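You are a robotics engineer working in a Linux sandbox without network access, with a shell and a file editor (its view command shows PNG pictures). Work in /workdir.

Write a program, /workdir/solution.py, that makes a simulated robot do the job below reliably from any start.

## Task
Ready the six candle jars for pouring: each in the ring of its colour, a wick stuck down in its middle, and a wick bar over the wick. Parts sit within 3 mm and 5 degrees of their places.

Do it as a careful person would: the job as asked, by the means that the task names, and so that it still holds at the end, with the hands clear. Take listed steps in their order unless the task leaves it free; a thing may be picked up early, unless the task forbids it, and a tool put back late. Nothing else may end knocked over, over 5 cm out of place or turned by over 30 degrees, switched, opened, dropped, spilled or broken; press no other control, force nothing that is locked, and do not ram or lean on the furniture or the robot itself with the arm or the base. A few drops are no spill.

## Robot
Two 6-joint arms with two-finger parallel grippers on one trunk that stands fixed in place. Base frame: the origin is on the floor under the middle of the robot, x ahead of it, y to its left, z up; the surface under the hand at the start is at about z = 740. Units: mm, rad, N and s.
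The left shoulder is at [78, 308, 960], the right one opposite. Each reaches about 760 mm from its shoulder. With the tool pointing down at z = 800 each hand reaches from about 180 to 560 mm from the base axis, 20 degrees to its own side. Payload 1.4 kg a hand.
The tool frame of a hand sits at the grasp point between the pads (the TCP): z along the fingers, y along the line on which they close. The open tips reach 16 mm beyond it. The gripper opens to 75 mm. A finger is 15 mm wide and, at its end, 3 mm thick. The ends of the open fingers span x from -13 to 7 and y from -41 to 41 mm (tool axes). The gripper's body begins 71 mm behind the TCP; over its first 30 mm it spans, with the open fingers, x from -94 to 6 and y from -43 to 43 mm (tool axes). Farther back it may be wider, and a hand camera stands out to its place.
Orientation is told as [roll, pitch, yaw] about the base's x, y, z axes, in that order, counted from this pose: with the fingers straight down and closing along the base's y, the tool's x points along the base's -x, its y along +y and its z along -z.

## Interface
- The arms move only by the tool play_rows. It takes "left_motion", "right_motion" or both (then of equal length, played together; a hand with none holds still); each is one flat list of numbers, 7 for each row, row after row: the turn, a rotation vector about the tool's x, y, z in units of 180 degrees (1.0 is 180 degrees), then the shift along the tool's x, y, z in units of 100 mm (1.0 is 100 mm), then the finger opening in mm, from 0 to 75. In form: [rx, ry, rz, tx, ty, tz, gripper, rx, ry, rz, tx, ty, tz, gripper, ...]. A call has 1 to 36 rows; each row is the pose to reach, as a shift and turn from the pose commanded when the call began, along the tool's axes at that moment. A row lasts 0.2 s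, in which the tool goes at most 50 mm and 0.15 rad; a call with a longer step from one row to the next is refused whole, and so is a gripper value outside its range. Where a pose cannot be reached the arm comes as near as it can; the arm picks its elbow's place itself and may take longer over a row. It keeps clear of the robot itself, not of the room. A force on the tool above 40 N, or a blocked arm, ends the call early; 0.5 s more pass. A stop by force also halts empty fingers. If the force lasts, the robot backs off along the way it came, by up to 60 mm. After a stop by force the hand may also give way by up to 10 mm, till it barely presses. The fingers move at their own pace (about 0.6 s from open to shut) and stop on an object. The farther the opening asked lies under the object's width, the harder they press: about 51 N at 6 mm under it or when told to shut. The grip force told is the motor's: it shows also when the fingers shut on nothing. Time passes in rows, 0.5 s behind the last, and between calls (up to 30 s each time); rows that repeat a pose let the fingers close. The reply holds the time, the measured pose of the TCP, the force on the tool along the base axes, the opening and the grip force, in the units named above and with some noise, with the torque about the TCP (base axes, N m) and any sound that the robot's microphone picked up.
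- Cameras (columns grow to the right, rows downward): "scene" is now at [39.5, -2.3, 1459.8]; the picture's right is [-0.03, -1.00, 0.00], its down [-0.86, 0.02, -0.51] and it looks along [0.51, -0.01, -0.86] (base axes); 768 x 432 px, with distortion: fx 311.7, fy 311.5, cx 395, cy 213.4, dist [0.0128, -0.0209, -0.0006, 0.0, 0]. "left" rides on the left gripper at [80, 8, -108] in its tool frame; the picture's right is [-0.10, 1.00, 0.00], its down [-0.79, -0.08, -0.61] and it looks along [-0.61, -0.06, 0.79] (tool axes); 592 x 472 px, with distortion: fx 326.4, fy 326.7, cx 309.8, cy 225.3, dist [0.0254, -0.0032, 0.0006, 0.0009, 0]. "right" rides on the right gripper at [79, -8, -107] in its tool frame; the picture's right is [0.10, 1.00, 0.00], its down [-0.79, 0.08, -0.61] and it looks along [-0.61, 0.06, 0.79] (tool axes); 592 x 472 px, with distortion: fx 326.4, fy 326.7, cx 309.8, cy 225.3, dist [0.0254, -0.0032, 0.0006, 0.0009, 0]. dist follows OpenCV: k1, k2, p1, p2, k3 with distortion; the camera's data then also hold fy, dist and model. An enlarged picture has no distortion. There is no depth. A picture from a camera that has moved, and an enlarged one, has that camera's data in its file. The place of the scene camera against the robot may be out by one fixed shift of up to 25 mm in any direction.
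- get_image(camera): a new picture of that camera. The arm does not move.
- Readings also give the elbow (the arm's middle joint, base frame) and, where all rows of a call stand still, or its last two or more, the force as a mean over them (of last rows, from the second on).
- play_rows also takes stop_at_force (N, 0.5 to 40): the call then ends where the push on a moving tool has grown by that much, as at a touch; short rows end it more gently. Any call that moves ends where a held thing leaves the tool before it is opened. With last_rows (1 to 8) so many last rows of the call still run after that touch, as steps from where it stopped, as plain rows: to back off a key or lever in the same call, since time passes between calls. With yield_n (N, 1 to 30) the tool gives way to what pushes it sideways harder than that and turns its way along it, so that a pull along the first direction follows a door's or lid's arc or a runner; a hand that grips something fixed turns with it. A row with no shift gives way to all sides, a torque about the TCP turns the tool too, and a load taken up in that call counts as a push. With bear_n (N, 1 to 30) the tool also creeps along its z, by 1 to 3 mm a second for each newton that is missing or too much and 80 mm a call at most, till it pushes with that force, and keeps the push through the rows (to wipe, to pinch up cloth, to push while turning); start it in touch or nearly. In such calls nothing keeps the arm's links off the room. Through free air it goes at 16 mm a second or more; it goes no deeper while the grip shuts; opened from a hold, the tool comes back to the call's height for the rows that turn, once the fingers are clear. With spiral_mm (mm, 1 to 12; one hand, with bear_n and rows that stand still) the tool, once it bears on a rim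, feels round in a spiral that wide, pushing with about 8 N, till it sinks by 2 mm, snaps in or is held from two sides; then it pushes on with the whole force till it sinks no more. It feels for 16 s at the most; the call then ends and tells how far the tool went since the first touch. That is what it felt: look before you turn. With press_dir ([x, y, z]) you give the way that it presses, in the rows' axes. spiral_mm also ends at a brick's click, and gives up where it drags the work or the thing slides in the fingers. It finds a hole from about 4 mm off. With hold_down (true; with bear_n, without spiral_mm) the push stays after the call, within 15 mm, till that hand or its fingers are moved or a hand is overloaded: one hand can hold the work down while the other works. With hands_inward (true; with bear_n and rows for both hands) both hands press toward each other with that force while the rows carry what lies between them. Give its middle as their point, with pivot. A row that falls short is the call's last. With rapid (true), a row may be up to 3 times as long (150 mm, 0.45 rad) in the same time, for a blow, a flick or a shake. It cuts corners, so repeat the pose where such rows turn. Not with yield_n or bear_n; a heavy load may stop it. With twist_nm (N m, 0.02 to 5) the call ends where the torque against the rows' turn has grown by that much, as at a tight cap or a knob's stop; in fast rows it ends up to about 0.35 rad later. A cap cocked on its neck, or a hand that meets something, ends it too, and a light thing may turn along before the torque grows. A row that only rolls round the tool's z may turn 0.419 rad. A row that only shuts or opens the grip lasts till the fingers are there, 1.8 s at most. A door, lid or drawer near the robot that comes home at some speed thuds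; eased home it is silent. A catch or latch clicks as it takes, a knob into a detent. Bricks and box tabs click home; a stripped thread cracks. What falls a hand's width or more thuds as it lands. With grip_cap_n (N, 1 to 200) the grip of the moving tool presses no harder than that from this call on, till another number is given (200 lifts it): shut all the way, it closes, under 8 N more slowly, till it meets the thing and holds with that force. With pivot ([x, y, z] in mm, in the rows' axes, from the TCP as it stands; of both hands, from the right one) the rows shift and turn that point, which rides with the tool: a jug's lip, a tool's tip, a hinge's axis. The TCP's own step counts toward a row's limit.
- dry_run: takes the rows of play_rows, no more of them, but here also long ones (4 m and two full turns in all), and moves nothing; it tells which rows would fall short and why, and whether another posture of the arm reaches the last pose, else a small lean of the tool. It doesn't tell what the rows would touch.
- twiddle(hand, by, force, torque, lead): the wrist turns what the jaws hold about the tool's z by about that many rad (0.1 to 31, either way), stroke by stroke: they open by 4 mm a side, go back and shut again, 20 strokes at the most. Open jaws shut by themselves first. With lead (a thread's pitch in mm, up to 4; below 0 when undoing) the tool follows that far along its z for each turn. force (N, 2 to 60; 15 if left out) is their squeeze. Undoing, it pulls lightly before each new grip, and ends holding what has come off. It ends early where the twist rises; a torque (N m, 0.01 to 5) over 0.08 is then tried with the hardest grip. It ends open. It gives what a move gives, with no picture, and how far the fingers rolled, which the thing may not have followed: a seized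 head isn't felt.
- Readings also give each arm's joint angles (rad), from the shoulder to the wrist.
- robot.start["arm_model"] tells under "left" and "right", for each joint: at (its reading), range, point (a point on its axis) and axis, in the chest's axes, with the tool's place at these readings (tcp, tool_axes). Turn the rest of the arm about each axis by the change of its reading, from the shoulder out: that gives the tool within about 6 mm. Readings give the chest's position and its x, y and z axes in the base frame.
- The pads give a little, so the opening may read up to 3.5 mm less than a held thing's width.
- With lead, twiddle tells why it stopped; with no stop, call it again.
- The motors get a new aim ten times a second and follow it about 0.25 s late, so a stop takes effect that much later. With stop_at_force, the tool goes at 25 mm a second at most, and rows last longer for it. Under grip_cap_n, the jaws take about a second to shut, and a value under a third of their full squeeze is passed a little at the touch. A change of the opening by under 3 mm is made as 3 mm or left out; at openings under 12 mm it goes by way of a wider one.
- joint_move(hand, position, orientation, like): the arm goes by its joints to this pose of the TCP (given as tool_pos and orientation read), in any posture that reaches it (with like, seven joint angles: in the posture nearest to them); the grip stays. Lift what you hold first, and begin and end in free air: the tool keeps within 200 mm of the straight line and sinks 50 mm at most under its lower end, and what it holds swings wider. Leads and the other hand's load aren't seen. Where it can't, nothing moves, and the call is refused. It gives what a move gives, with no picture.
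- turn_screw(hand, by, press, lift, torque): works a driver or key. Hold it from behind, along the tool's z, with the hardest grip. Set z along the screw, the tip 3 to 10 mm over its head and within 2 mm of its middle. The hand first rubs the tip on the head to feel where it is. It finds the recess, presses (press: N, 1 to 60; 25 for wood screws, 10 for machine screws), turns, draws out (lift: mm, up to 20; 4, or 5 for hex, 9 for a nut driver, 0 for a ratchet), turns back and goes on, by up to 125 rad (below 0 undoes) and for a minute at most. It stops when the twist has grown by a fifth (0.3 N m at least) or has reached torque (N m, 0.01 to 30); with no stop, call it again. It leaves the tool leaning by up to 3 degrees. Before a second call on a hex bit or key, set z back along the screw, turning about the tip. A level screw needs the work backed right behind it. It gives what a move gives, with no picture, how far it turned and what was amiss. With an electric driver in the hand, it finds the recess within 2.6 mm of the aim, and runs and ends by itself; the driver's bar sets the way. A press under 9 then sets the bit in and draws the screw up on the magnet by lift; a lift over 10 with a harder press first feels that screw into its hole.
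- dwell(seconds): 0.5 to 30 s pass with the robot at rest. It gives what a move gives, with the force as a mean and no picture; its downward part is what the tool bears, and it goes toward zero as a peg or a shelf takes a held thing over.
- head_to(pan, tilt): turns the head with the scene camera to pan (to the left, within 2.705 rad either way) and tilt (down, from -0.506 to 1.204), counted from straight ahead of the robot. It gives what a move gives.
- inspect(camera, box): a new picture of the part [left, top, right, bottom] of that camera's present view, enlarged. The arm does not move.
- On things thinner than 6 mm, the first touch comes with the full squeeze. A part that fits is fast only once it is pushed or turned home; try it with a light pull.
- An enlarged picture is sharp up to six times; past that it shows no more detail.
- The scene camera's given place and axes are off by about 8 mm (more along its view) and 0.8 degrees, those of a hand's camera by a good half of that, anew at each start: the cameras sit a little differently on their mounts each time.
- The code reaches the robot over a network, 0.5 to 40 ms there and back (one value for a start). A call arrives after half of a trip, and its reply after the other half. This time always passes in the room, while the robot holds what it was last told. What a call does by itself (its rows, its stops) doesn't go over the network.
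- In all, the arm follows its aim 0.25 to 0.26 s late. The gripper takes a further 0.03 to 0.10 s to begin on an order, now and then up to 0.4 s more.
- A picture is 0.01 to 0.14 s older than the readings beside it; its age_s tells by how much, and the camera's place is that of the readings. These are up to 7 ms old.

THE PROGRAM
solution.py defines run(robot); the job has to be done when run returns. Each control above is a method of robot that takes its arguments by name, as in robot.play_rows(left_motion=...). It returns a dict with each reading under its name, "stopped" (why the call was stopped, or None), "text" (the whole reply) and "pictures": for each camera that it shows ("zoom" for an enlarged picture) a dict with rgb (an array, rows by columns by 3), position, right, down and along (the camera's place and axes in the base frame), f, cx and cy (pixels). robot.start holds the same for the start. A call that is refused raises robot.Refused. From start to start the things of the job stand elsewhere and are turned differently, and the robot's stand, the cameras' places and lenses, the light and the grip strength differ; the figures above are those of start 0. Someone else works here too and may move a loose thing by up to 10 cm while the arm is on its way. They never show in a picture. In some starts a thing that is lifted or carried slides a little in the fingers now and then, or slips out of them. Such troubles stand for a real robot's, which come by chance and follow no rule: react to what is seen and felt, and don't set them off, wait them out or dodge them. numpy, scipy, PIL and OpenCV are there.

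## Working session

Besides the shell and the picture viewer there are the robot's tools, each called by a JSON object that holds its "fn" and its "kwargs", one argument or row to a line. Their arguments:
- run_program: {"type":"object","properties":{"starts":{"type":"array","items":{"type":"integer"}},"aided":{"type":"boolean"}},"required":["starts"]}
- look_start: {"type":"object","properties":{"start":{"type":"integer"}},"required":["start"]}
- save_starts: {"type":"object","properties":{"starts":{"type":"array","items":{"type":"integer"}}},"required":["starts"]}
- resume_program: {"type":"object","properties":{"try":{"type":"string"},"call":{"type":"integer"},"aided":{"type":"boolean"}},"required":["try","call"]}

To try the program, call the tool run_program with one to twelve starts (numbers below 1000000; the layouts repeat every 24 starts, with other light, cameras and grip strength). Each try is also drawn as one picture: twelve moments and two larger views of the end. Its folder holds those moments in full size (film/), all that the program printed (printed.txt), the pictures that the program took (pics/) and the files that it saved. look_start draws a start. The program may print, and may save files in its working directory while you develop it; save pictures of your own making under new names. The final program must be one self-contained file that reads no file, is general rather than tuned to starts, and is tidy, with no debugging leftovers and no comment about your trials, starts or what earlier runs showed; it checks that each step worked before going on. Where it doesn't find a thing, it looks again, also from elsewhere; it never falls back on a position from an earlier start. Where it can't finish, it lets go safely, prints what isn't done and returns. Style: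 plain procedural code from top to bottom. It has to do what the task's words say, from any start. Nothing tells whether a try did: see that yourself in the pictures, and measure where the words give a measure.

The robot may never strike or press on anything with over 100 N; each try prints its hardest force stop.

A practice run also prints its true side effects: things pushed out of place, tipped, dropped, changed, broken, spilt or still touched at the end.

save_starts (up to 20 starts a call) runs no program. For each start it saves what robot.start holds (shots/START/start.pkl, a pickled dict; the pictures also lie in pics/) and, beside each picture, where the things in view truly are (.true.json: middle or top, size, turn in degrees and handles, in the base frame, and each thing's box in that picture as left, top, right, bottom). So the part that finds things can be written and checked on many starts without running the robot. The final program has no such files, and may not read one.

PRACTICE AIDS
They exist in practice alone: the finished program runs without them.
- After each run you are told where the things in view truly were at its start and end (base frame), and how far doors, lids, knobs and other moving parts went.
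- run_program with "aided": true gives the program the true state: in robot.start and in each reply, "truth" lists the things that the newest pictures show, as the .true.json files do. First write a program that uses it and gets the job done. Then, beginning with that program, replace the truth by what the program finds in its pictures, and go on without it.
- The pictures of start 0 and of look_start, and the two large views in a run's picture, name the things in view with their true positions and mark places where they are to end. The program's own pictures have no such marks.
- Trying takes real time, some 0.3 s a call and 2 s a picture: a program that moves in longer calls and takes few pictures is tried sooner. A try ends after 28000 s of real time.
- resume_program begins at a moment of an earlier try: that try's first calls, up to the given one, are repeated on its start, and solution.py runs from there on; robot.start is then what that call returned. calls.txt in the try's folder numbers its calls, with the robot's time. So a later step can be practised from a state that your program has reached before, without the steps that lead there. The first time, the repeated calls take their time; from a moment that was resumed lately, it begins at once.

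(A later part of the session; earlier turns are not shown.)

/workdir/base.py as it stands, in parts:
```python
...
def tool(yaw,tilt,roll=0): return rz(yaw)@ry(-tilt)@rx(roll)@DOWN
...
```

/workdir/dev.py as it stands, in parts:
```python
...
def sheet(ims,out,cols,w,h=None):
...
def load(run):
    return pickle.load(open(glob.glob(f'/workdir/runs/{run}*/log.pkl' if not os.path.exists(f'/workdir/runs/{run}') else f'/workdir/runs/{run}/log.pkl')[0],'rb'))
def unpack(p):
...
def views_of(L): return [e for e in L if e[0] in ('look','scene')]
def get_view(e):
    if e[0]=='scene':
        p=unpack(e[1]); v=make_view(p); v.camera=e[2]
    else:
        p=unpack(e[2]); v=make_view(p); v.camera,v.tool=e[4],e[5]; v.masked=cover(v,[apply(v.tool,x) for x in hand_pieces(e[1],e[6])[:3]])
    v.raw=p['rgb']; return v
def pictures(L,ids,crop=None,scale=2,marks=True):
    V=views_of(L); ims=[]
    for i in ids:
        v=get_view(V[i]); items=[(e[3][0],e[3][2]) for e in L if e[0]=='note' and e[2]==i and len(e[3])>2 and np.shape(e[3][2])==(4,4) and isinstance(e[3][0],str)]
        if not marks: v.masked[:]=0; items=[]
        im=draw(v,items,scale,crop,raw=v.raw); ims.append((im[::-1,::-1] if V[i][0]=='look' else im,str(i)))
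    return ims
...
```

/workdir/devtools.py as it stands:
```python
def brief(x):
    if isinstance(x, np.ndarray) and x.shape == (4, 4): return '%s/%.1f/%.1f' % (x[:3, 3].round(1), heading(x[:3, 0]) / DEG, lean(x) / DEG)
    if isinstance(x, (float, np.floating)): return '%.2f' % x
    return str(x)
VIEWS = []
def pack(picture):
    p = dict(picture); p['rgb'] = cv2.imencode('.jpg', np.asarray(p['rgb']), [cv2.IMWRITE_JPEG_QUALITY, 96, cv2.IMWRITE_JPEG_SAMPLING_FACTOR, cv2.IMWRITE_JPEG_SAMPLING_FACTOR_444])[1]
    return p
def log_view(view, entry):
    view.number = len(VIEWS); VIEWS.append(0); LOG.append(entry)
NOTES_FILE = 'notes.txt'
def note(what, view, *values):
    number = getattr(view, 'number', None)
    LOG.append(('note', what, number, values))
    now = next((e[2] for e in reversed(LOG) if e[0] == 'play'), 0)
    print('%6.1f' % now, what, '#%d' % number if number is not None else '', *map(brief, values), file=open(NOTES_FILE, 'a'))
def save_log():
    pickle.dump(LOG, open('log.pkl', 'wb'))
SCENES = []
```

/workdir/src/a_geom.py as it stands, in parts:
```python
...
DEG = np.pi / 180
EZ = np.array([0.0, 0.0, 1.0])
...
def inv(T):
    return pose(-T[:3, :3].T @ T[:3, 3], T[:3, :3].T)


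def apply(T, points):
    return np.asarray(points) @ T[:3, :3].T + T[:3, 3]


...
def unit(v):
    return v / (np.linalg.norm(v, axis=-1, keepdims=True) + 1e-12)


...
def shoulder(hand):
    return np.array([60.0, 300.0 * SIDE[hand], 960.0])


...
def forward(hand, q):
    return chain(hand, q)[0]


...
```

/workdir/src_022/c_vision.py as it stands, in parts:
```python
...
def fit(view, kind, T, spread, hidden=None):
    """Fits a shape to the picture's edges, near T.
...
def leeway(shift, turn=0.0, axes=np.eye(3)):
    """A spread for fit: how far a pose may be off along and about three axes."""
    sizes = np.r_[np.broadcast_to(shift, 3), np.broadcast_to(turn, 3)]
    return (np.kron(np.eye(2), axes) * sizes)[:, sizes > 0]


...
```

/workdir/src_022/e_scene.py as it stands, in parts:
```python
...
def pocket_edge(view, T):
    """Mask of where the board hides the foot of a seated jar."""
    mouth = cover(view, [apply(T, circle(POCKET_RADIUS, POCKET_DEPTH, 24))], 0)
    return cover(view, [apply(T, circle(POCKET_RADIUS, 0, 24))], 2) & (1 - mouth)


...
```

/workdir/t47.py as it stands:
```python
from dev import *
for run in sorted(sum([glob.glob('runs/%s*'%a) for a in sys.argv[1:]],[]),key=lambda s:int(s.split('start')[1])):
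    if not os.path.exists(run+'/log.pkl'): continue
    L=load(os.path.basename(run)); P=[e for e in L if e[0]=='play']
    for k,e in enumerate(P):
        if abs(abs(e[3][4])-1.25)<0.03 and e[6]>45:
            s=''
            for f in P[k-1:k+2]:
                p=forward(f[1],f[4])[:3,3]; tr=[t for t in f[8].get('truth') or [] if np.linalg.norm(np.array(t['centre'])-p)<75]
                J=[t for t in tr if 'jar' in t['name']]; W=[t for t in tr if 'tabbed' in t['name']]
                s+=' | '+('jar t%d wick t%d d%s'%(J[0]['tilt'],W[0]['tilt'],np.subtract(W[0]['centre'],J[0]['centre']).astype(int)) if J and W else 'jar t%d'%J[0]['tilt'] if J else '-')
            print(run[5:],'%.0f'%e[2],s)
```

```bash
cd /workdir && python3 t47.py 045; cat runs/045_start0/notes.txt | grep -E "stage|tilted|result|sunk|aimed" | head -60; ls runs | tail -15; nproc; free -g
```

```text
045_start0 236  | jar t1 | jar t58 | jar t1
045_start0 362  | jar t0 wick t0 d[ 0  0 20] | jar t63 wick t63 d[  8 -16   9] | jar t1 wick t1 d[ 0 -1 20]
045_start0 498  | jar t1 wick t1 d[ 1 -2 20] | jar t69 wick t79 d[ -9  26 -12] | jar t1 wick t1 d[-7 12 20]
045_start0 624  | jar t1 wick t1 d[-1 -1 20] | jar t73 wick t73 d[-5 18  6] | jar t1 wick t1 d[-1  0 20]
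045_start1 216  | jar t1 wick t1 d[-1  0 20] | jar t65 wick t75 d[ 20  19 -10] | jar t2 wick t2 d[ 1 14 20]
045_start1 356  | jar t0 wick t0 d[ 0  1 20] | jar t66 wick t66 d[ 11 -14   9] | jar t0 wick t0 d[ 0  1 20]
045_start1 490  | jar t0 wick t0 d[ 1  2 20] | jar t71 wick t81 d[ 17  21 -13] | jar t1 wick t1 d[ 9 11 20]
045_start1 621  | jar t0 wick t0 d[ 1  1 20] | jar t72 wick t71 d[ 10 -16   7] | jar t1 wick t1 d[ 1  1 20]
045_start2 209  | jar t0 wick t1 d[ 1 -1 20] | jar t64 wick t64 d[10 15 10] | jar t0 wick t0 d[ 1 -1 20]
045_start2 340  | jar t1 | jar t61 | jar t1
045_start2 472  | jar t0 wick t0 d[ 2 -2 20] | jar t72 wick t72 d[ -2 -20   6] | jar t1 wick t1 d[ 3 -2 20]
045_start2 599  | jar t0 wick t0 d[-1  0 20] | jar t71 wick t71 d[-8 17  6] | jar t1 wick t1 d[ 0 -1 20]
045_start3 205  | jar t0 wick t0 d[ 0  0 20] | jar t65 wick t65 d[ -2 -18   8] | jar t1 wick t1 d[ 0 -1 20]
045_start3 335  | jar t1 wick t1 d[ 0  0 20] | jar t65 wick t76 d[ -2  28 -11] | jar t3 wick t3 d[-9 11 19]
045_start3 469  | jar t1 wick t1 d[ 0 -1 20] | jar t73 wick t73 d[ -8 -17   5] | jar t2 wick t2 d[ 0 -1 20]
045_start3 601  | jar t1 wick t1 d[ 0  0 20] | jar t71 wick t71 d[-7 17  6] | jar t1 wick t1 d[ 0  1 20]
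045_start5 209  | jar t1 wick t1 d[ 1  0 20] | jar t64 wick t64 d[ -1 -18   9] | jar t1 wick t1 d[ 1 -1 20]
045_start5 343  | jar t0 wick t0 d[-1  0 20] | jar t65 wick t75 d[ -3  28 -11] | jar t1 wick t1 d[-10  10  20]
045_start5 479  | jar t1 wick t1 d[ 1  0 20] | jar t73 wick t84 d[ -9 -25 -15] | jar t1 wick t1 d[ -7 -12  20]
045_start5 603  | jar t0 wick t0 d[ 2  1 20] | jar t69 wick t70 d[-5 18  8] | jar t0 wick t1 d[ 1  1 20]
045_start10 213  | jar t1 wick t1 d[ 0 -1 20] | jar t60 wick t70 d[  0 -29  -7] | jar t1 wick t1 d[ -9 -11  20]
045_start10 336  | jar t0 wick t1 d[ 1  0 20] | jar t65 wick t65 d[ 1 18  9] | jar t1 wick t1 d[ 0  0 20]
045_start10 470  | jar t2 | jar t71 | jar t3
045_start10 605  | jar t0 wick t0 d[ 1  0 20] | jar t74 wick t74 d[-6 18  6] | jar t0 wick t0 d[ 1  0 20]
045_start11 205  | jar t0 | jar t64 | jar t2
045_start11 360  | jar t0 wick t0 d[-1  0 20] | jar t69 wick t69 d[-1 19  6] | jar t0 wick t1 d[-1  0 20]
045_start11 488  | jar t1 wick t1 d[ 1 -1 20] | jar t70 wick t70 d[-9 16  7] | jar t1 wick t1 d[ 0  0 20]
045_start11 616  | jar t1 wick t1 d[-1  0 20] | jar t74 wick t74 d[-5 18  5] | jar t0 wick t0 d[-2  0 20]
045_start12 209  | jar t1 wick t1 d[ 1 -1 20] | jar t65 wick t65 d[10 15  9] | jar t1 wick t1 d[ 1 -1 20]
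045_start12 350  | jar t2 | jar t60 | jar t1
045_start12 497  | jar t1 wick t1 d[-1  0 20] | jar t72 wick t72 d[ -6 -18   6] | jar t1 wick t1 d[ 0  0 20]
045_start12 652  | jar t1 wick t1 d[-1 -1 20] | jar t69 wick t69 d[-10  16   7] | jar t1 wick t1 d[-1 -1 20]
045_start17 212  | jar t0 wick t0 d[ 1  0 20] | jar t64 wick t74 d[ 21  20 -10] | jar t1 wick t1 d[ 2 14 20]
045_start17 368  | jar t0 wick t0 d[ 1  1 20] | jar t64 wick t64 d[ 0 18  9] | jar t0 wick t0 d[ 1  1 20]
045_start17 508  | jar t1 wick t1 d[ 0  0 20] | jar t68 wick t68 d[11 15  8] | jar t1 wick t1 d[ 0  0 20]
045_start17 643  | jar t1 | jar t74 | jar t0
045_start19 214  | jar t0 wick t0 d[ 1  0 20] | jar t64 wick t64 d[13 13  8] | jar t0 wick t1 d[ 2  0 20]
045_start19 348  | jar t0 wick t0 d[-2 -1 20] | jar t65 wick t75 d[ -1  28 -10] | jar t0 wick t0 d[-7 11 19]
045_start19 475  | jar t0 wick t0 d[ 0 -1 20] | jar t71 wick t71 d[ -8 -17   6] | jar t1 wick t1 d[-1 -1 20]
045_start19 612  | jar t2 | jar t70 | jar t2
045_start22 205  | jar t0 wick t0 d[ 1 -1 20] | jar t65 wick t65 d[  0 -19   8] | jar t0 wick t0 d[ 0  0 20]
045_start22 353  | jar t1 | jar t64 | jar t1
045_start22 556  | jar t1 wick t1 d[ 0  1 20] | jar t72 wick t72 d[ -7 -17   7] | jar t1 wick t1 d[-1  1 20]
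045_start22 687  | jar t1 wick t1 d[ 1  0 20] | jar t69 wick t69 d[-5 18  8] | jar t1 wick t1 d[ 2  1 20]
045_start23 208  | jar t1 wick t1 d[ 1 -1 20] | jar t65 wick t65 d[ -1 -18   8] | jar t1 wick t1 d[ 1 -1 20]
045_start23 344  | jar t0 wick t0 d[ 1  0 20] | jar t63 wick t73 d[ 19 -22  -9] | jar t0 wick t0 d[  0 -14  19]
045_start23 480  | jar t3 wick t3 d[ 3 -3 20] | jar t73 wick t83 d[ -6 -26 -14] | jar t3 wick t3 d[ -5 -13  20]
045_start23 629  | jar t0 wick t0 d[-1  0 20] | jar t72 wick t83 d[-13  24 -13] | jar t3 wick t3 d[-9 10 20]
 131.7 aimed  0.24 [ 1.38 -0.88  4.31]
 132.8 sunk  [ 0.99 -0.94  1.22] 0.46
 171.5 aimed  0.69 [0.83 0.05 2.09]
 172.7 sunk  [-0.7 -1.4 -0.7] 0.26
 178.2 aimed  1.18 [0.37 0.31 3.09]
 179.4 sunk  [1.83 1.21 1.8 ] 0.69
 181.8 aimed  0.58 [1.05 0.81 2.79]
 183.0 sunk  [1.68 1.14 2.4 ] 0.71
 185.5 aimed  0.49 [0.38 0.25 1.99]
 186.6 sunk  [0.5  0.17 0.3 ] 0.49
 186.6 stage #53 down 5 A [-2.1 -2.   0.1] [ 0.49  1.01 -0.59 -0.96  0.01 -0.09] [ 0.5   0.99 -0.59 -0.96  0.01 -0.09]
 188.7 stage #54 free 5 A [2.3 1.2 0.4] [ 0.49  0.99 -0.58 -0.97  0.01 -0.09] [ 0.5   0.99 -0.57 -0.97  0.01 -0.09]
 191.3 stage #55 regrip 5 A [4.2 2.  0. ] [ 0.49  0.99 -0.58 -0.97  0.01 -0.09] [ 0.5   0.99 -0.57 -0.97  0.01 -0.09]
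 197.1 stage #56 loaded 5 A [4.5 1.9 7. ] [ 0.49  1.03 -0.54 -0.92  0.   -0.09] [ 0.5   0.99 -0.57 -0.98  0.01 -0.09]
 199.4 stage #57 ease 5 A [-0.5  1.2  4. ] [ 0.49  1.01 -0.55 -0.95  0.01 -0.09] [ 0.49  0.99 -0.57 -0.98  0.01 -0.09]
 201.6 stage #58 ease 5 A [2.1 1.1 1.6] [ 0.49  1.   -0.56 -0.97  0.01 -0.09] [ 0.5   0.99 -0.57 -0.98  0.01 -0.09]
 204.1 stage #59 open 5 A [-1.6 -0.2 -0.3] [ 0.49  0.99 -0.57 -0.98  0.01 -0.09] [ 0.5   0.99 -0.57 -0.98  0.01 -0.09]
 236.4 tilted #63 0
 249.8 aimed  0.58 [ 3.91  2.12 11.81]
 251.3 sunk  [ 1.37 -0.11  0.46] 0.37
 260.4 result  0
 284.7 aimed  0.55 [ 4.69  0.79 11.41]
 286.0 sunk  [-1.04 -0.23 -2.49] 0.66
 321.9 aimed  0.85 [3.44 1.13 8.32]
 323.3 sunk  [0.76 0.25 0.32] 0.09
 323.3 stage #80 down 11 C [-1.4  1.   1.5] [ 0.18  0.87 -0.36 -0.89  0.   -0.1 ] [ 0.18  0.85 -0.35 -0.9   0.   -0.1 ]
 325.4 stage #81 free 11 C [ 1.5  0.6 -1.2] [ 0.18  0.85 -0.35 -0.9   0.   -0.1 ] [ 0.18  0.85 -0.35 -0.9  -0.   -0.1 ]
 327.6 stage #82 regrip 11 C [ 3.  -0.3  1. ] [ 0.18  0.85 -0.35 -0.9   0.   -0.1 ] [ 0.18  0.85 -0.35 -0.9   0.   -0.1 ]
 331.1 stage #83 loaded 11 C [ 2.3  0.3 11.1] [ 0.18  0.91 -0.31 -0.84 -0.01 -0.09] [ 0.18  0.85 -0.35 -0.9  -0.   -0.1 ]
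 333.3 stage #84 open 11 C [3.1 0.2 0.5] [ 0.18  0.85 -0.35 -0.9  -0.   -0.1 ] [ 0.18  0.85 -0.35 -0.9  -0.   -0.1 ]
 362.1 tilted #88 2
 376.9 aimed  1.16 [ 3.43  1.   11.08]
 378.2 sunk  [1.04 0.63 0.99] 0.26
 387.1 result  2
 411.3 aimed  0.67 [ 3.43 -1.91  9.92]
 412.6 sunk  [ 0.21  0.16 -0.47] 0.18
 451.3 aimed  0.84 [3.07 1.85 8.09]
 452.4 sunk  [ 0.14 -0.27 -0.53] 0.60
 452.4 stage #105 down 14 A [-3.  -0.7  0.7] [ 0.59  0.8  -0.24 -0.94 -0.   -0.1 ] [ 0.59  0.78 -0.24 -0.94 -0.   -0.1 ]
 454.5 stage #106 free 14 A [ 0.   1.  -0.2] [ 0.59  0.78 -0.24 -0.94 -0.   -0.1 ] [ 0.59  0.78 -0.24 -0.94 -0.   -0.1 ]
 456.8 stage #107 regrip 14 A [ 0.   0.2 -0.7] [ 0.59  0.78 -0.24 -0.94 -0.   -0.1 ] [ 0.59  0.78 -0.24 -0.94 -0.   -0.1 ]
 460.2 stage #108 loaded 14 A [ 1.7  1.6 12.6] [ 0.59  0.86 -0.19 -0.87 -0.01 -0.1 ] [ 0.59  0.78 -0.24 -0.94 -0.01 -0.1 ]
 462.4 stage #109 ease 14 A [2.3 1.8 7.6] [ 0.59  0.83 -0.21 -0.9  -0.01 -0.1 ] [ 0.59  0.78 -0.23 -0.94 -0.01 -0.1 ]
 464.7 stage #110 ease 14 A [ 1.4  0.8 -0.3] [ 0.59  0.8  -0.23 -0.93 -0.01 -0.1 ] [ 0.59  0.78 -0.23 -0.94 -0.01 -0.1 ]
 467.1 stage #111 open 14 A [-0.5 -0.7 -1. ] [ 0.59  0.78 -0.24 -0.94 -0.01 -0.1 ] [ 0.59  0.78 -0.23 -0.94 -0.   -0.1 ]
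 498.4 tilted #115 3
 512.6 aimed  0.59 [ 4.1   3.45 12.8 ]
 514.0 sunk  [-0.67 -0.55  0.77] 0.42
 523.4 result  3
 549.9 aimed  0.86 [ 1.71 -3.43 11.88]
 551.5 sunk  [ 0.34 -2.03  1.45] 0.08
 584.1 aimed  0.71 [4.09 1.38 8.53]
 585.3 sunk  [-0.56 -0.36 -1.21] 0.60
 585.3 stage #132 down 8 C [-3.8 -0.1  1.1] [ 0.22  0.83 -0.32 -0.55  0.   -0.1 ] [ 0.22  0.81 -0.31 -0.56  0.   -0.1 ]
 587.3 stage #133 free 8 C [ 0.6  0.6 -0.1] [ 0.22  0.81 -0.31 -0.56  0.   -0.1 ] [ 0.22  0.81 -0.31 -0.55  0.   -0.1 ]
 589.6 stage #134 regrip 8 C [ 0.4 -0.3 -0.6] [ 0.22  0.81 -0.31 -0.56  0.   -0.1 ] [ 0.22  0.81 -0.31 -0.55  0.   -0.1 ]
 593.1 stage #135 loaded 8 C [0.  0.2 7.4] [ 0.22  0.85 -0.29 -0.58 -0.   -0.1 ] [ 0.22  0.81 -0.31 -0.56  0.   -0.1 ]
 595.1 stage #136 open 8 C [2.4 0.5 1.9] [ 0.22  0.81 -0.31 -0.56 -0.   -0.1 ] [ 0.22  0.81 -0.31 -0.56  0.   -0.1 ]
 623.5 tilted #140 5
 637.7 aimed  0.41 [ 5.25  1.75 11.01]
042_start8
043_start8
044_start8
045_start0
045_start1
045_start10
045_start11
045_start12
045_start17
045_start19
045_start2
045_start22
045_start23
045_start3
045_start5
2
               total        used        free      shared  buff/cache   available
Mem:               3           0           3           0           0           3
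Swap:              0           0           0
```

```bash
cd /workdir && cat > t49.py <<'EOF'
from dev import *
rows=[]
for run in sorted(sum([glob.glob('runs/%s*'%a) for a in sys.argv[1:]],[]),key=lambda s:int(s.split('start')[1])):
    if not os.path.exists(run+'/log.pkl'): continue
    L=load(os.path.basename(run)); V=views_of(L)
    board=None
    stages=[]
    for k,e in enumerate(L):
        if e[0]=='note' and e[1]=='stage':
            if e[3][0]=='down': stages=[]
            stages.append(e)
        if e[0]=='note' and e[1]=='seat' and e[3][0]=='jar' and not stages: pass
        if e[0]=='note' and e[1]=='tilted' and stages:
            # outcome
            out='?'
            for f in L[k-3:k+40]:
                tr=f[8].get('truth') if f[0]=='play' else f[7] if f[0]=='look' else None
                if f[0]=='play': p=forward(f[1],f[4])[:3,3]
                if not tr or out!='?': continue
                J=[t for t in tr if 'jar' in t['name'] and np.linalg.norm(np.array(t['centre'])-p)<75]
                if not J: continue
                W=[t for t in tr if 'tabbed' in t['name'] and np.linalg.norm(np.subtract(t['centre'],J[0]['centre']))<45]
                if not W: continue
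                d=np.subtract(W[0]['centre'],J[0]['centre'])
                if J[0]['tilt']>40: out='stuck' if abs(J[0]['tilt']-W[0]['tilt'])<3 else 'FREE'
                elif f is not L[k-3] and L.index(f)>k if False else False: pass
                elif any(f is g for g in L[k+1:k+40]): out='stuck' if np.hypot(*d[:2])<6 else 'FREE'
            v0=get_view(V[stages[0][2]])
            # jar pose: last seat note of jar before
            i0=next(i for i,g in enumerate(L) if g is stages[0])
            T=next(g[3][2] for g in L[i0::-1] if g[0]=='note' and g[1]=='seat' and g[3][0]=='jar')
            hand=V[stages[0][2]][1]
            pos=[]
            for s in stages:
                v=get_view(V[s[2]])
                seen=fit(v,'jar',T,leeway((2,2,2),(0.1*DEG,0.1*DEG,0)),pocket_edge(v,T))
                g=apply(inv(seen.pose),v.tool[:3,3]); R=T[:3,:3]@g; outw=unit((v.tool[:3,3]-shoulder(hand))*[1,1,0])
                pos.append([R@outw,R@np.cross(EZ,outw),R[2]])
            pos=np.array(pos); tilt=np.arccos(-v0.tool[2,2])/DEG; q=stages[0][3][5]
            names=[s[3][0] for s in stages]; fl=stages[3][3][3][2]
            rows.append((stages[0][3][1],stages[0][3][2],out,fl,tilt,q,pos,run[5:],e[3][0]))
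pickle.dump(rows,open('v/rows.pkl','wb'))
for F,how,out,fl,tilt,q,pos,run,ring in sorted(rows,key=lambda r:(r[1],r[0],r[2])):
    d=pos[3:]-pos[2]
    print('%2d%s %5s f%4.1f t%2.0f q4 %5.2f q5 %5.2f'%(F,how,out,fl,tilt,q[4],q[5]),'pre %5.2f %5.2f |'%tuple((pos[2]-pos[1])[:2]),' | '.join('%5.2f %5.2f %5.2f'%tuple(x) for x in d[:-1]),run[4:],ring)
EOF
time python3 t49.py 045
```

```text
Traceback (most recent call last):
  File "/workdir/t49.py", line 20, in <module>
    J=[t for t in tr if 'jar' in t['name'] and np.linalg.norm(np.array(t['centre'])-p)<75]
                                                                                    ^
NameError: name 'p' is not defined

real	0m0.657s
user	0m0.778s
sys	0m0.076s
```

```bash
cd /workdir && sed -i "s/            out='?'/            out='?'; p=next(forward(g[1],g[4])[:3,3] for g in L[k::-1] if g[0]=='play')/" t49.py && time python3 t49.py 045
```

```text
 5A     ? f 7.0 t32 q4  0.01 q5 -0.09 pre -0.10 -0.00 | -0.31  0.04  0.21 | -0.09 -0.01  0.14 | -0.43 -0.23  0.23 start0 0
 5A  FREE f 4.4 t24 q4 -0.01 q5 -0.00 pre  0.01 -0.03 | -0.08 -0.53 -0.35 | -0.22 -0.13 -0.24 | -0.06  0.11 -0.09 start23 2
 5A stuck f 5.4 t24 q4  0.00 q5  0.03 pre -0.38  0.33 | -0.22 -0.24 -0.09 | -0.34 -0.24 -0.21 |  0.03 -0.35 -0.21 start5 0
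 5A stuck f 6.0 t39 q4  0.04 q5  0.03 pre  0.27  0.19 | -0.25 -0.23 -0.02 | -0.11 -0.18  0.08 | -0.15 -0.21  0.16 start12 3
 5A stuck f 5.8 t32 q4  0.03 q5 -0.04 pre  0.10  0.16 | -0.26 -0.24 -0.20 | -0.72 -0.23 -0.30 | -0.91 -0.58  0.00 start17 3
 5A stuck f 5.8 t32 q4 -0.03 q5  0.00 pre  0.10 -0.05 | -0.38 -0.10 -0.55 | -0.50 -0.11 -0.46 | -0.75 -0.17 -0.22 start22 0
 8A  FREE f 8.0 t39 q4  0.04 q5 -0.03 pre  0.85  0.06 | -1.64 -0.10 -0.97 | -1.63 -0.20 -0.75 | -1.07 -0.12 -0.74 start1 0
 8A  FREE f12.5 t39 q4  0.02 q5  0.05 pre  0.48  0.45 | -0.79 -0.70 -0.82 | -1.12 -0.67 -0.51 | -1.40 -0.66 -0.37 start10 0
 8A stuck f 6.9 t25 q4  0.02 q5 -0.02 pre  0.05  0.03 |  0.09 -0.53  0.17 |  0.29 -0.10 -0.35 |  0.46 -0.18 -0.11 start2 0
11A  FREE f11.8 t32 q4 -0.05 q5  0.01 pre -0.07 -0.14 |  0.99  0.74  0.04 |  0.86  0.65  0.15 |  0.19  0.50  0.44 start1 3
11A  FREE f10.1 t14 q4 -0.01 q5  0.03 pre  0.26 -0.04 | -0.20 -0.40 -0.36 | -0.38 -0.22 -0.45 | -0.54 -0.09 -0.51 start5 3
11A  FREE f12.5 t24 q4  0.02 q5 -0.03 pre  0.03 -0.15 | -1.88 -0.22 -0.32 | -1.85 -0.54 -0.49 | -2.11 -0.38 -0.32 start19 2
11A stuck f10.9 t33 q4 -0.02 q5  0.04 pre  0.22  0.29 |  0.25 -0.58  0.07 |  0.21 -0.51 -0.20 | -0.16 -0.31 -0.10 start3 0
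11A stuck f13.3 t13 q4  0.02 q5  0.06 pre -0.02  0.07 | -0.71 -0.11 -0.33 | -1.11 -0.31 -0.08 | -0.89 -0.07 -0.12 start11 2
11A stuck f10.1 t40 q4  0.03 q5  0.03 pre  0.07 -0.11 | -0.02  0.09 -0.08 | -0.29 -0.16 -0.13 | -0.01 -0.40 -0.02 start12 0
14A     ? f13.3 t24 q4  0.01 q5  0.05 pre -0.07  0.18 | -1.33 -0.09 -0.23 | -1.02 -0.57  0.08 | -0.78 -0.56  0.18 start10 3
14A     ? f11.8 t 4 q4  0.02 q5  0.22 pre  0.07 -0.06 |  0.15  0.09 -0.26 | -0.16 -0.26 -0.31 |  0.24 -0.21 -0.13 start19 5
14A  FREE f12.6 t23 q4 -0.00 q5 -0.10 pre -0.14 -0.06 | -0.48  0.35 -0.36 | -0.78  0.16 -0.09 | -1.02 -0.05  0.17 start0 3
14A  FREE f12.9 t32 q4  0.02 q5  0.02 pre  0.22  0.09 |  0.23 -0.18 -0.06 | -0.22 -0.54 -0.08 |  0.17 -0.47 -0.35 start17 0
14A  FREE f12.5 t13 q4  0.00 q5 -0.00 pre -0.00 -0.09 | -0.92 -0.08  0.19 | -0.85 -0.16 -0.28 | -0.98  0.16  0.08 start23 5
14A stuck f12.8 t14 q4  0.02 q5 -0.02 pre  0.80  0.21 |  0.08 -0.30  0.01 |  0.09 -0.26  0.02 | -0.14  0.13 -0.05 start2 3
14A stuck f12.1 t32 q4  0.00 q5  0.02 pre -0.86  0.07 | -0.67  0.11  0.24 | -0.42  0.19  0.35 | -0.38 -0.01 -0.00 start3 3
14A stuck f12.8 t 3 q4  0.03 q5  0.06 pre -0.09  0.04 | -0.13  0.09 -0.24 | -0.43 -0.18 -0.14 | -0.06  0.18 -0.19 start11 5
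14A stuck f13.3 t40 q4 -0.05 q5 -0.00 pre  0.18  0.09 | -0.99  0.55 -0.05 | -0.98  0.30 -0.28 | -0.80  0.44 -0.14 start22 3
 5C     ? f 3.8 t40 q4  0.07 q5  0.02 pre  0.01 -0.12 | -0.10  0.15 -0.03 start2 2
 5C  FREE f 7.0 t32 q4 -0.01 q5  0.03 pre -0.01 -0.02 | -0.90  0.29 -0.47 start3 2
 5C stuck f 7.0 t24 q4 -0.06 q5  0.01 pre -0.15  0.02 | -0.52  0.03  0.16 start1 2
 5C stuck f 4.3 t24 q4  0.02 q5  0.07 pre  1.18  0.05 | -0.27  0.07 -0.10 start10 2
 5C stuck f 5.8 t14 q4  0.02 q5  0.04 pre -0.04 -0.05 |  0.05 -0.02 -0.27 start11 3
 5C stuck f 5.1 t31 q4  0.03 q5 -0.05 pre  0.04 -0.01 | -0.23  0.06 -0.29 start19 3
 8C     ? f 8.0 t32 q4  0.02 q5  0.04 pre -0.01  0.02 |  0.02 -0.20  0.41 start11 0
 8C     ? f 6.5 t32 q4  0.02 q5 -0.03 pre  0.05 -0.03 | -0.34 -0.12 -0.28 start12 2
 8C     ? f 6.7 t14 q4  0.03 q5 -0.03 pre  0.09  0.25 | -0.01 -0.61  0.00 start17 5
 8C     ? f 7.4 t32 q4  0.01 q5  0.01 pre -0.09 -0.11 | -0.42  0.07  0.49 start22 2
 8C stuck f 7.4 t 4 q4  0.00 q5 -0.10 pre  0.10  0.02 |  0.11  0.34  0.01 start0 5
 8C stuck f11.4 t14 q4  0.01 q5  0.03 pre -0.01 -0.07 | -0.14  0.72 -0.09 start3 5
 8C stuck f 8.5 t13 q4  0.03 q5  0.02 pre  0.42  0.04 |  0.29 -0.14 -0.02 start5 5
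 8C stuck f10.1 t24 q4  0.02 q5  0.07 pre -0.01 -0.06 | -0.57  0.08 -0.11 start19 0
 8C stuck f 8.1 t33 q4 -0.01 q5  0.05 pre  0.18 -0.03 | -0.12  0.02  0.21 start23 0
11C  FREE f10.0 t32 q4 -0.01 q5 -0.01 pre -0.13  0.03 | -1.09 -0.16 -0.47 start23 3
11C stuck f11.1 t24 q4  0.00 q5 -0.10 pre  0.09 -0.02 |  0.00 -0.27  0.32 start0 2
11C stuck f11.0 t23 q4  0.06 q5  0.02 pre  0.03 -0.06 | -0.10  0.03  0.16 start2 5
11C stuck f11.5 t 4 q4  0.02 q5  0.07 pre  0.02 -0.06 | -0.05 -0.21 -0.09 start10 5
11C stuck f 9.8 t32 q4  0.03 q5 -0.03 pre  0.38  0.19 | -0.53 -0.08 -0.39 start17 2
11C stuck f11.3 t14 q4  0.00 q5  0.01 pre  1.14 -0.19 | -0.45 -0.29 -0.02 start22 5
14C  FREE f12.1 t32 q4  0.04 q5  0.02 pre -0.04  0.07 | -0.88 -0.12 -0.52 start5 2
14C stuck f12.6 t14 q4 -0.05 q5  0.01 pre -0.01 -0.00 | -0.19 -0.01  0.06 start1 5
14C stuck f12.4 t25 q4  0.01 q5 -0.02 pre  0.11  0.06 | -0.79 -0.26  0.28 start12 5
real	0m44.243s
user	0m40.033s
sys	0m4.733s
```

```bash
cd /workdir && grep -l grip_cap exp*.py; cat > t50.py <<'EOF'
from dev import *
rows=pickle.load(open('v/rows.pkl','rb')); ims=[]
sel=[r for r in rows if r[2]=='?']+[r for r in rows if r[2]=='FREE'][:2]+[r for r in rows if r[2]=='stuck'][:2]
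for r in sel:
    L=load(r[7] if r[7].startswith('045') else '045_'+r[7].split('_')[-1]); n=next(e[2] for e in L if e[0]=='note' and e[1]=='tilted' and e[3][0]==r[8])
    im=pictures(L,[n],marks=False,scale=1)[0][0]; ims.append((im,'%s %s %d%s %s'%(r[7][4:],r[8],r[0],r[1],r[2])))
sheet(ims,'v/a.png',4,370,295)
EOF
python3 t50.py
```

```text
(no output)
```

View /workdir/v/a.png

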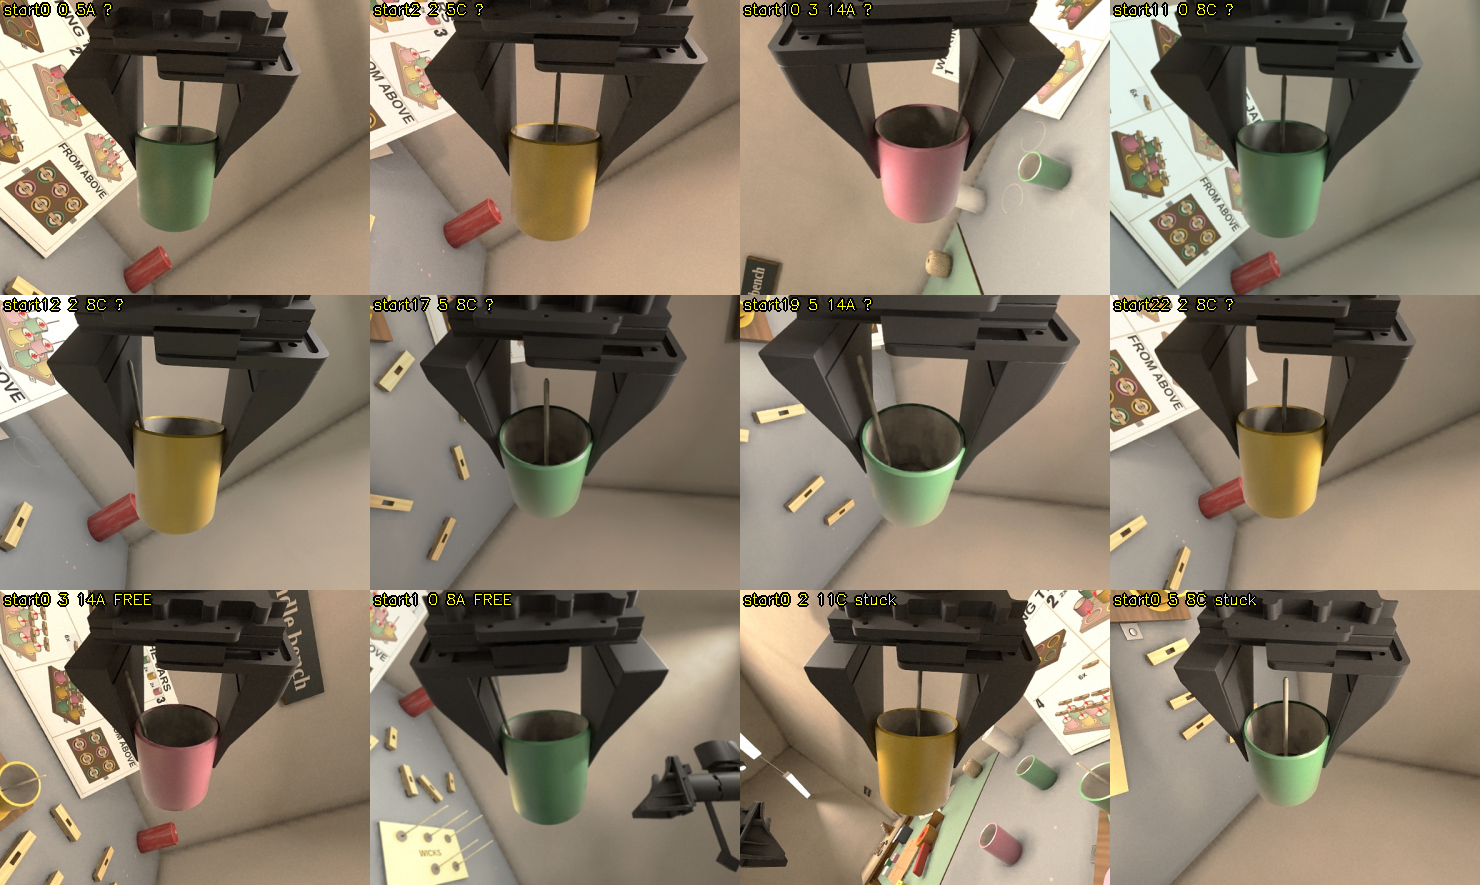

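```bash
cd /workdir && cat > t51.py <<'EOF'
from dev import *
out=[]
for run in sorted(sum([glob.glob('runs/%s*'%a) for a in sys.argv[1:]],[]),key=lambda s:int(s.split('start')[1])):
    if not os.path.exists(run+'/log.pkl'): continue
    L=load(os.path.basename(run)); V=views_of(L)
    for k,e in enumerate(L):
        if e[0]=='note' and e[1]=='CHECK' and e[3][0]=='jar':
            m=next(g for g in L[k::-1] if g[0]=='note' and g[1]=='measure'); s=next(g for g in L[k::-1] if g[0]=='note' and g[1]=='seat')
            dn=[g for g in L[max(0,k-25):k] if g[0]=='note' and g[1] in('down','sunk','aimed')]
            if len(dn)<3: continue
            v=V[m[2]]; tr=[t for t in v[7] or [] if 'jar' in t['name']]
            if not tr: continue
            t=min(tr,key=lambda t:np.linalg.norm(np.array(t['centre'])-s[3][2][:3,3]))
            out.append((t['tilt'],t['centre'][2],m[3][3],m[3][5],dn[-2][3][0],dn[-1][3][0],dn[-1][3][1],run[5:],m[3][1],m[2]))
print(Counter((o[0],o[1]) for o in out))
for o in sorted(out,key=lambda o:-o[0])[:26]: print(*map(brief,o))
for t in (0,1,2,3): 
    a=np.array([[o[3],np.hypot(*o[2][:2]),o[2][2]] for o in out if o[0]==t]); print(t,len(a),a.mean(0),a.std(0),a.max(0))
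EOF
python3 t51.py 045 041
```

```text
Counter({(0, 782.0): 166, (2, 783.0): 14, (3, 783.0): 2})
3 783.00 [2.01 0.81 0.32] 0.32 [-0.86 -0.03 -2.32] [2.07 1.15 2.51] 1.45 041_start7 0 68
3 783.00 [-0.02  0.11  1.63] 1.30 [ 2.36 -0.88  2.45] [ 1.03 -0.27  1.02] 0.50 045_start23 3 117
2 783.00 [-0.9  -0.27  1.17] 1.74 [-0.84 -0.17 -2.96] [-0.56  0.23  1.34] 1.16 045_start1 3 98
2 783.00 [-0.88 -0.1   1.11] 1.70 [-0.09 -0.38 -1.31] [-0.92  0.45  1.68] 0.93 041_start1 3 93
2 783.00 [0.7  0.35 0.94] 1.89 [-0.09 -0.09 -2.66] [2.01 1.07 2.26] 0.53 041_start7 0 46
2 783.00 [-0.43  0.27  0.57] 1.51 [-1.22  0.73 -3.3 ] [-0.35  0.64  1.41] 0.99 045_start10 3 98
2 783.00 [-0.4   0.08  0.57] 1.41 [ 0.28 -0.29  0.91] [-0.57  0.33  1.13] 0.96 045_start10 3 118
2 783.00 [-0.08  0.12 -0.09] 1.24 [-1.65 -0.99 -2.73] [-1.16 -0.83  1.17] 0.90 045_start10 5 143
2 783.00 [ 1.46 -0.12 -0.56] 0.84 [-0.86 -0.45 -0.68] [-0.41 -0.56  1.43] 0.46 045_start12 0 65
2 783.00 [1.   0.07 0.26] 0.33 [-0.62  0.95 -1.72] [ 1.53 -0.61  1.79] 0.44 041_start13 0 56
2 783.00 [ 0.15 -0.05 -0.02] 1.10 [0.89 0.42 1.01] [-0.71 -0.75  1.79] 0.80 041_start17 5 111
2 783.00 [ 0.44 -1.19  0.81] 0.96 [ 0.84 -1.05  1.08] [ 0.47 -0.59  1.92] 1.34 045_start19 5 123
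2 783.00 [ 0.61 -0.33  0.16] 0.69 [-1.01  0.24 -2.43] [-0.82  0.2   1.06] 1.00 045_start22 3 103
2 783.00 [ 0.64 -0.28 -0.02] 0.65 [-1.9   0.76 -2.38] [-0.8   0.27  1.91] 0.92 045_start22 3 132
2 783.00 [-0.81  0.29  0.97] 1.66 [ 0.22 -0.15  0.12] [-1.16  0.57  0.3 ] 0.40 045_start23 3 99
2 783.00 [ 0.49 -0.48  0.93] 1.57 [ 0.54 -0.47 -1.04] [ 0.59 -0.01  2.25] 0.68 045_start23 5 145
0 782.00 [-0.45  0.32  0.15] 0.18 [ 0.99 -0.94  1.22] [-0.48  0.01  0.4 ] 0.16 045_start0 0 46
0 782.00 [ 0.24 -0.02  0.21] 0.19 [ 1.37 -0.11  0.46] [0.67 0.12 0.76] 0.09 045_start0 0 66
0 782.00 [-0.36  0.17 -0.05] 0.13 [-1.04 -0.23 -2.49] [ 0.2  -0.03 -0.09] 0.72 045_start0 2 73
0 782.00 [-0.58 -0.4   0.1 ] 0.15 [1.04 0.63 0.99] [ 0.29 -0.12  0.61] 0.70 045_start0 2 91
0 782.00 [-0.89  0.53  0.24] 0.12 [ 0.21  0.16 -0.47] [-0.69  0.14  1.35] 0.47 045_start0 3 98
0 782.00 [-0.89 -0.64  0.06] 0.10 [-0.67 -0.55  0.77] [ 0.02 -0.03  0.88] 0.44 045_start0 3 118
0 782.00 [ 0.39 -0.06 -0.12] 0.09 [ 0.34 -2.03  1.45] [ 2.28 -0.75  1.28] 0.55 045_start0 5 125
0 782.00 [-0.99 -0.3  -0.26] 0.30 [ 0.   -0.16 -0.48] [-0.9  -0.48  0.21] 0.99 045_start0 5 143
0 782.00 [-0.01  0.18  0.14] 0.09 [ 0.16  0.22 -1.53] [ 0.73 -0.6   0.75] 0.21 041_start0 0 46
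0 782.00 [-0.08 -0.26  0.15] 0.33 [3.03 1.21 4.79] [ 0.23 -0.02  0.99] 0.28 041_start0 0 57
0 166 [ 0.11  0.73 -0.01] [0.06 0.65 0.37] [0.37 6.25 2.47]/workdir/t51.py:18: RuntimeWarning: Mean of empty slice.
  a=np.array([[o[3],np.hypot(*o[2][:2]),o[2][2]] for o in out if o[0]==t]); print(t,len(a),a.mean(0),a.std(0),a.max(0))
numpy/_core/_methods.py:144: RuntimeWarning: invalid value encountered in scalar divide
  ret = ret.dtype.type(ret / rcount)
numpy/_core/_methods.py:222: RuntimeWarning: Degrees of freedom <= 0 for slice
  ret = _var(a, axis=axis, dtype=dtype, out=out, ddof=ddof,
numpy/_core/_methods.py:180: RuntimeWarning: invalid value encountered in divide
  arrmean = um.true_divide(arrmean, div, out=arrmean,
numpy/_core/_methods.py:214: RuntimeWarning: invalid value encountered in scalar divide
  ret = ret.dtype.type(ret / rcount)
Traceback (most recent call last):
  File "/workdir/t51.py", line 18, in <module>
    a=np.array([[o[3],np.hypot(*o[2][:2]),o[2][2]] for o in out if o[0]==t]); print(t,len(a),a.mean(0),a.std(0),a.max(0))
                                                                                                                ~~~~~^^^
ValueError: zero-size array to reduction operation maximum which has no identity
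```

```bash
cd /workdir && cat state.py exp19h.py exp19.py _resume.py | cut -c1-260 | head -90; cat ed.py; cat summ.py | head -40
```

```text
"""python3 state.py RUN TIME exp.py -> solution.py that resumes with the scene as it was known at that time"""
from dev import *
import base64,subprocess
run,t,exp=sys.argv[1],float(sys.argv[2]),sys.argv[3]
L=load(run); th,board,cards,poster,cals=things_at(L,t); V=views_of(L)
S=[e for e in V if e[0]=='scene']; v=get_view(S[-1]); err=inv(v.given)@v.camera
ov=get_view(S[0]); ov.camera=ov.given@err; close=get_view(S[1]); close.camera=close.given@err
sc=SimpleNamespace(board=board); sc.grey=np.median(colours_at(ov,apply(board,grid((-280,-400),(200,400),10.0,TABLE-BOARD_TOP))),axis=0)
band=circle((RING_OUTER+POCKET_RADIUS)/2,0,24); tints=np.array([tint_at(sc,close,apply(board,band+r)) for r in RINGS])
blob=base64.b64encode(pickle.dumps(({e[1]:e[3] for e in L if e[0]=="play" and e[2]<=t+.01},[vars(x) for x in th],board,cards,poster,cals,err,sc.grey,tints))).decode()
open('_resume.py','w').write('''
def resumed(robot):
    import base64; cv2.setNumThreads(1)
    cmds,th,board,cards,poster,cals,err,grey,tints=pickle.loads(base64.b64decode(%r))
    scene=make_scene(robot) if 'make_scene' in globals() else SimpleNamespace(robot=robot, arms=[make_arm(robot, hand) for hand in SIDE], setbacks=[], misses=[], tries=Counter())
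    vars(scene).update(things=[SimpleNamespace(**{**vars(make_thing(x['kind'],x['pose'])),**x}) for x in th],board=board,cards=cards,poster=poster,camera_error=err,grey=grey,ring_tints=tints)
    for a,c in zip(scene.arms,cals): a.calibration=c; a.grip=a.width if a.width>5 else 0.0; a.bias=USUAL_BIAS.copy(); a.command=cmds[a.hand]
    scene.overview=scene_view(scene,robot.get_image(camera="scene")["pictures"]["scene"])
    return scene
'''%blob+open(exp).read())
subprocess.run(['python3','build.py','_resume.py'])
def brief_state(arm):
    s=state(arm); J=[x for x in s if 'jar' in x[0]]; W=[x for x in s if 'wick' in x[0]]
    return '%s t%d/%d z%d'%(np.subtract(W[0][1],J[0][1]).astype(int),W[0][2],J[0][2],J[0][1][2]) if J and W else str(s)
def begin(robot):
    scene=resumed(robot); arm=scene.arms[1]
    scene.things=[t for t in scene.things if not(t.kind=='wick' and t.ring is None and abs(t.pose[1,3]+236)<10)]
    arm.hold=inv(tool_pose(arm))@pose(tool_pose(arm)[:3,3]-69*EZ)
    return scene,arm,arm.hold[:3,3]
def peek(scene, near):
    pixels = project(scene.overview, block((45, 45), -20, 100) + near)
    box = [int(v) for v in (*pixels.min(0), *pixels.max(0))]
    tr = scene.robot.inspect(camera="scene", box=box).get("truth") or []
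    return [(t['name'][-4:], t['centre'], t['tilt']) for t in tr if np.linalg.norm(np.array(t['centre'][:2]) - near[:2]) < 60 and t['centre'][2] > 775]
def hand_truth(arm):
    look(arm); tr = LOG[-1][7] or []; p = tool_pose(arm)[:3, 3]
    return [(t['name'][-4:], t['centre'], t['tilt']) for t in tr if np.linalg.norm(np.array(t['centre']) - p) < 75]

PUSH=np.array([0.7665246202726393, 0.9596283981429676, -0.32531220366553865, -1.0541295298073716, 0.00768248054199918, -0.03850403116906751]); EASE=np.array([0.7683440958551135, 0.9068887968992759, -0.3683688535766305, -1.1430303236366246, 0.012981747563554361
def state(arm):
    tr=[e for e in LOG if e[0]=='play'][-1][8].get('truth') or []
    return [(t['name'][-4:],t['centre'],t['tilt'],t['yaw']) for t in tr if np.linalg.norm(np.array(t['centre'][:2])-[475,90])<30]
def pull(scene,arm,w):
    T=tool_pose(arm); rise(arm,14); print(w,'rose %.1f'%(tool_pose(arm)-T)[2,3],peek(scene,seat(scene,'jar',4)[:3,3]))
def test(scene,arm,T,w):
    set_grip(arm,16); rise(arm,30); a=state(arm)
    slide(arm,T); set_grip(arm,0); pull(scene,arm,'%s %s ->'%(w,a[-1][1:3]))
def tilt_test(scene,ring,w):
    for arm in scene.arms: park(scene, arm)
    jar=seated(scene,'jar',ring); at=jar.pose[:3,3].copy(); before=peek(scene,at)
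    scene.things=[t for t in scene.things if not (t.kind=='wick' and t.ring==ring)]
    stance = cheapest(all_stances(scene, 'jar', jar.pose, 'place', jar).values()); stance.opening = OPEN; arm = stance.arm
    take(scene, jar, stance); rise(arm, 60)
    slide(arm, shifted(tool_pose(arm), 60 * EZ + 60 * unit((shoulder(arm.hand) - at) * [1, 1, 0])))
    q = arm.q.copy(); q2 = q.copy(); q2[4] = 1.25 * (1 if q[4] <= 0 else -1) * 1.0
    follow(arm, [[q2]], 0.5); follow(arm, [[q]], 0.5); v=look(arm)
    T=held_pose(arm); seen=fit(v,'wick end',shifted(T,JAR_FLOOR*EZ),leeway((2,2,0)))
    print(w,before,'-> after tilt',hand_truth(arm),'support in the middle %.2f'%seen.support)
    return stance,jar
def tilt_and_back(scene,ring,w):
    stance,jar=tilt_test(scene,ring,w)
    try: place(scene,jar,stance,ring,False)
    except Trouble as t: print(t)
plain_play=play
def play(arm,commands):
    try: plain_play(arm,commands)
    except Trouble as t:
        e=[e for e in LOG if e[0]=='play'][-1]; print('TROUBLE',t,e[3],e[4],[l for l in e[8]['text'].splitlines() if 'reach' in l or 'stopped' in l])
def press_variant(arm, point, force, ease, opening=16.0):
    pushing, felt = arm.q + arm.bias, 0.0; f0=arm.force.copy(); z0=apply(tool_pose(arm),point)
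    for _ in range(3):
        pushing = pushing + lead_for(arm, arm.q, point, felt - force)
        play(arm, list(np.linspace(arm.command, pushing, 7)[1:]) + [pushing] * 5)
        felt = max(0.0, arm.force[2])
        if felt > 0.8 * force: break
    f1=arm.force.copy(); z1=apply(tool_pose(arm),point); rest=arm.q+arm.bias
    if ease: play(arm, np.linspace(pushing, pushing + ease * (rest - pushing), 5)[1:])
    f2=arm.force.copy(); z2=apply(tool_pose(arm),point)
    arm.grip=opening
    play(arm,[pushing+0.85*(rest-pushing)]*3 if not ease else [arm.command]*2)
    z3=apply(tool_pose(arm),point)
    arm.hold=None; rise(arm,64)
    return 'F%d e%.2f f %s %s dz %s %s %s'%(force,ease,f1.round(0),f2.round(0),(z1-z0).round(1),(z2-z0).round(1),(z3-z0).round(1))
def retake(scene,ring):
    for arm in scene.arms: park(scene,arm)
    w=seated(scene,'wick',ring); st=cheapest(all_stances(scene,'wick',w.pose,'place',w).values()); st.opening=28.0
    take(scene,w,st); w.ring=ring; w.good=True
    return st.arm
def brief_state(arm):
    s=state(arm); J=[x for x in s if 'jar' in x[0]]; W=[x for x in s if 'wick' in x[0]]
def sub(path,old,new):
    path='/workdir/src/'+path; s=open(path).read(); assert s.count(old)==1,(path,old,s.count(old)); open(path,'w').write(s.replace(old,new))
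def between(path,a,b,new):
    path='/workdir/src/'+path; s=open(path).read(); i=s.index(a); j=s.index(b,i) if b else len(s); open(path,'w').write(s[:i]+new+s[j:])
import sys,pickle,glob,numpy as np
DEG=np.pi/180
def summary(run,lo=0,hi=1e9,bad=False):
    L=pickle.load(open(f'/workdir/runs/{run}/log.pkl','rb')); t=0; out=[]; cur=None; nv=0; last=None
    for e in L:
        if e[0]=='play': t=e[2]
        if e[0] in('look','scene'):
            nv+=1
            if e[0]=='look' and cur is not None: cur[2].append(nv-1)
        if e[0]!='note': continue
        w,v=e[1],e[3]
        if w=='SURVEY': sv=''.join(map(str,v[0])); cur=None
        elif w=='MOVE':
            tl=lambda T: '%d'%round(180-np.arccos(np.clip(T[2,2],-1,1))/DEG) if T is not None else '-'
            cur=[t,'%s %s(%d,%d)>%s %s c%d t%s'%(sv,v[0],v[1][0,3],v[1][1,3],v[2] if v[2] is not None else '(%d,%d)'%tuple(v[6][:2,3]) if v[6] is not None else 'pinch',v[3][0],v[4],tl(v[6] if v[6] is not None else v[5])),[],'']; out.append(cur)
        elif w=='DOUBT': cur=[t,'%s doubt %s %s'%(sv,v[0],v[1]),[],'']; out.append(cur)
        elif w=='SEARCH':
            if not out or not out[-1][1].startswith('search'): out.append([t,'search '+v[0],[],''])
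            out[-1][2].append(e[2])
        elif w=='CHECK' and cur: cur[3]+=' %s%.2f'%('' if v[0] in cur[1] else v[0],v[2])
        elif w=='SETBACK' and out: out[-1][3]+=' !'+v[0][:48]
    print('==',run)
    for t,a,vs,r in out:
        if lo<=t<=hi: print('%4d'%t,a,'#%d-%d'%(vs[0],vs[-1]) if vs else '',r)
if __name__=='__main__': summary(sys.argv[1],*map(float,sys.argv[2:]))
```

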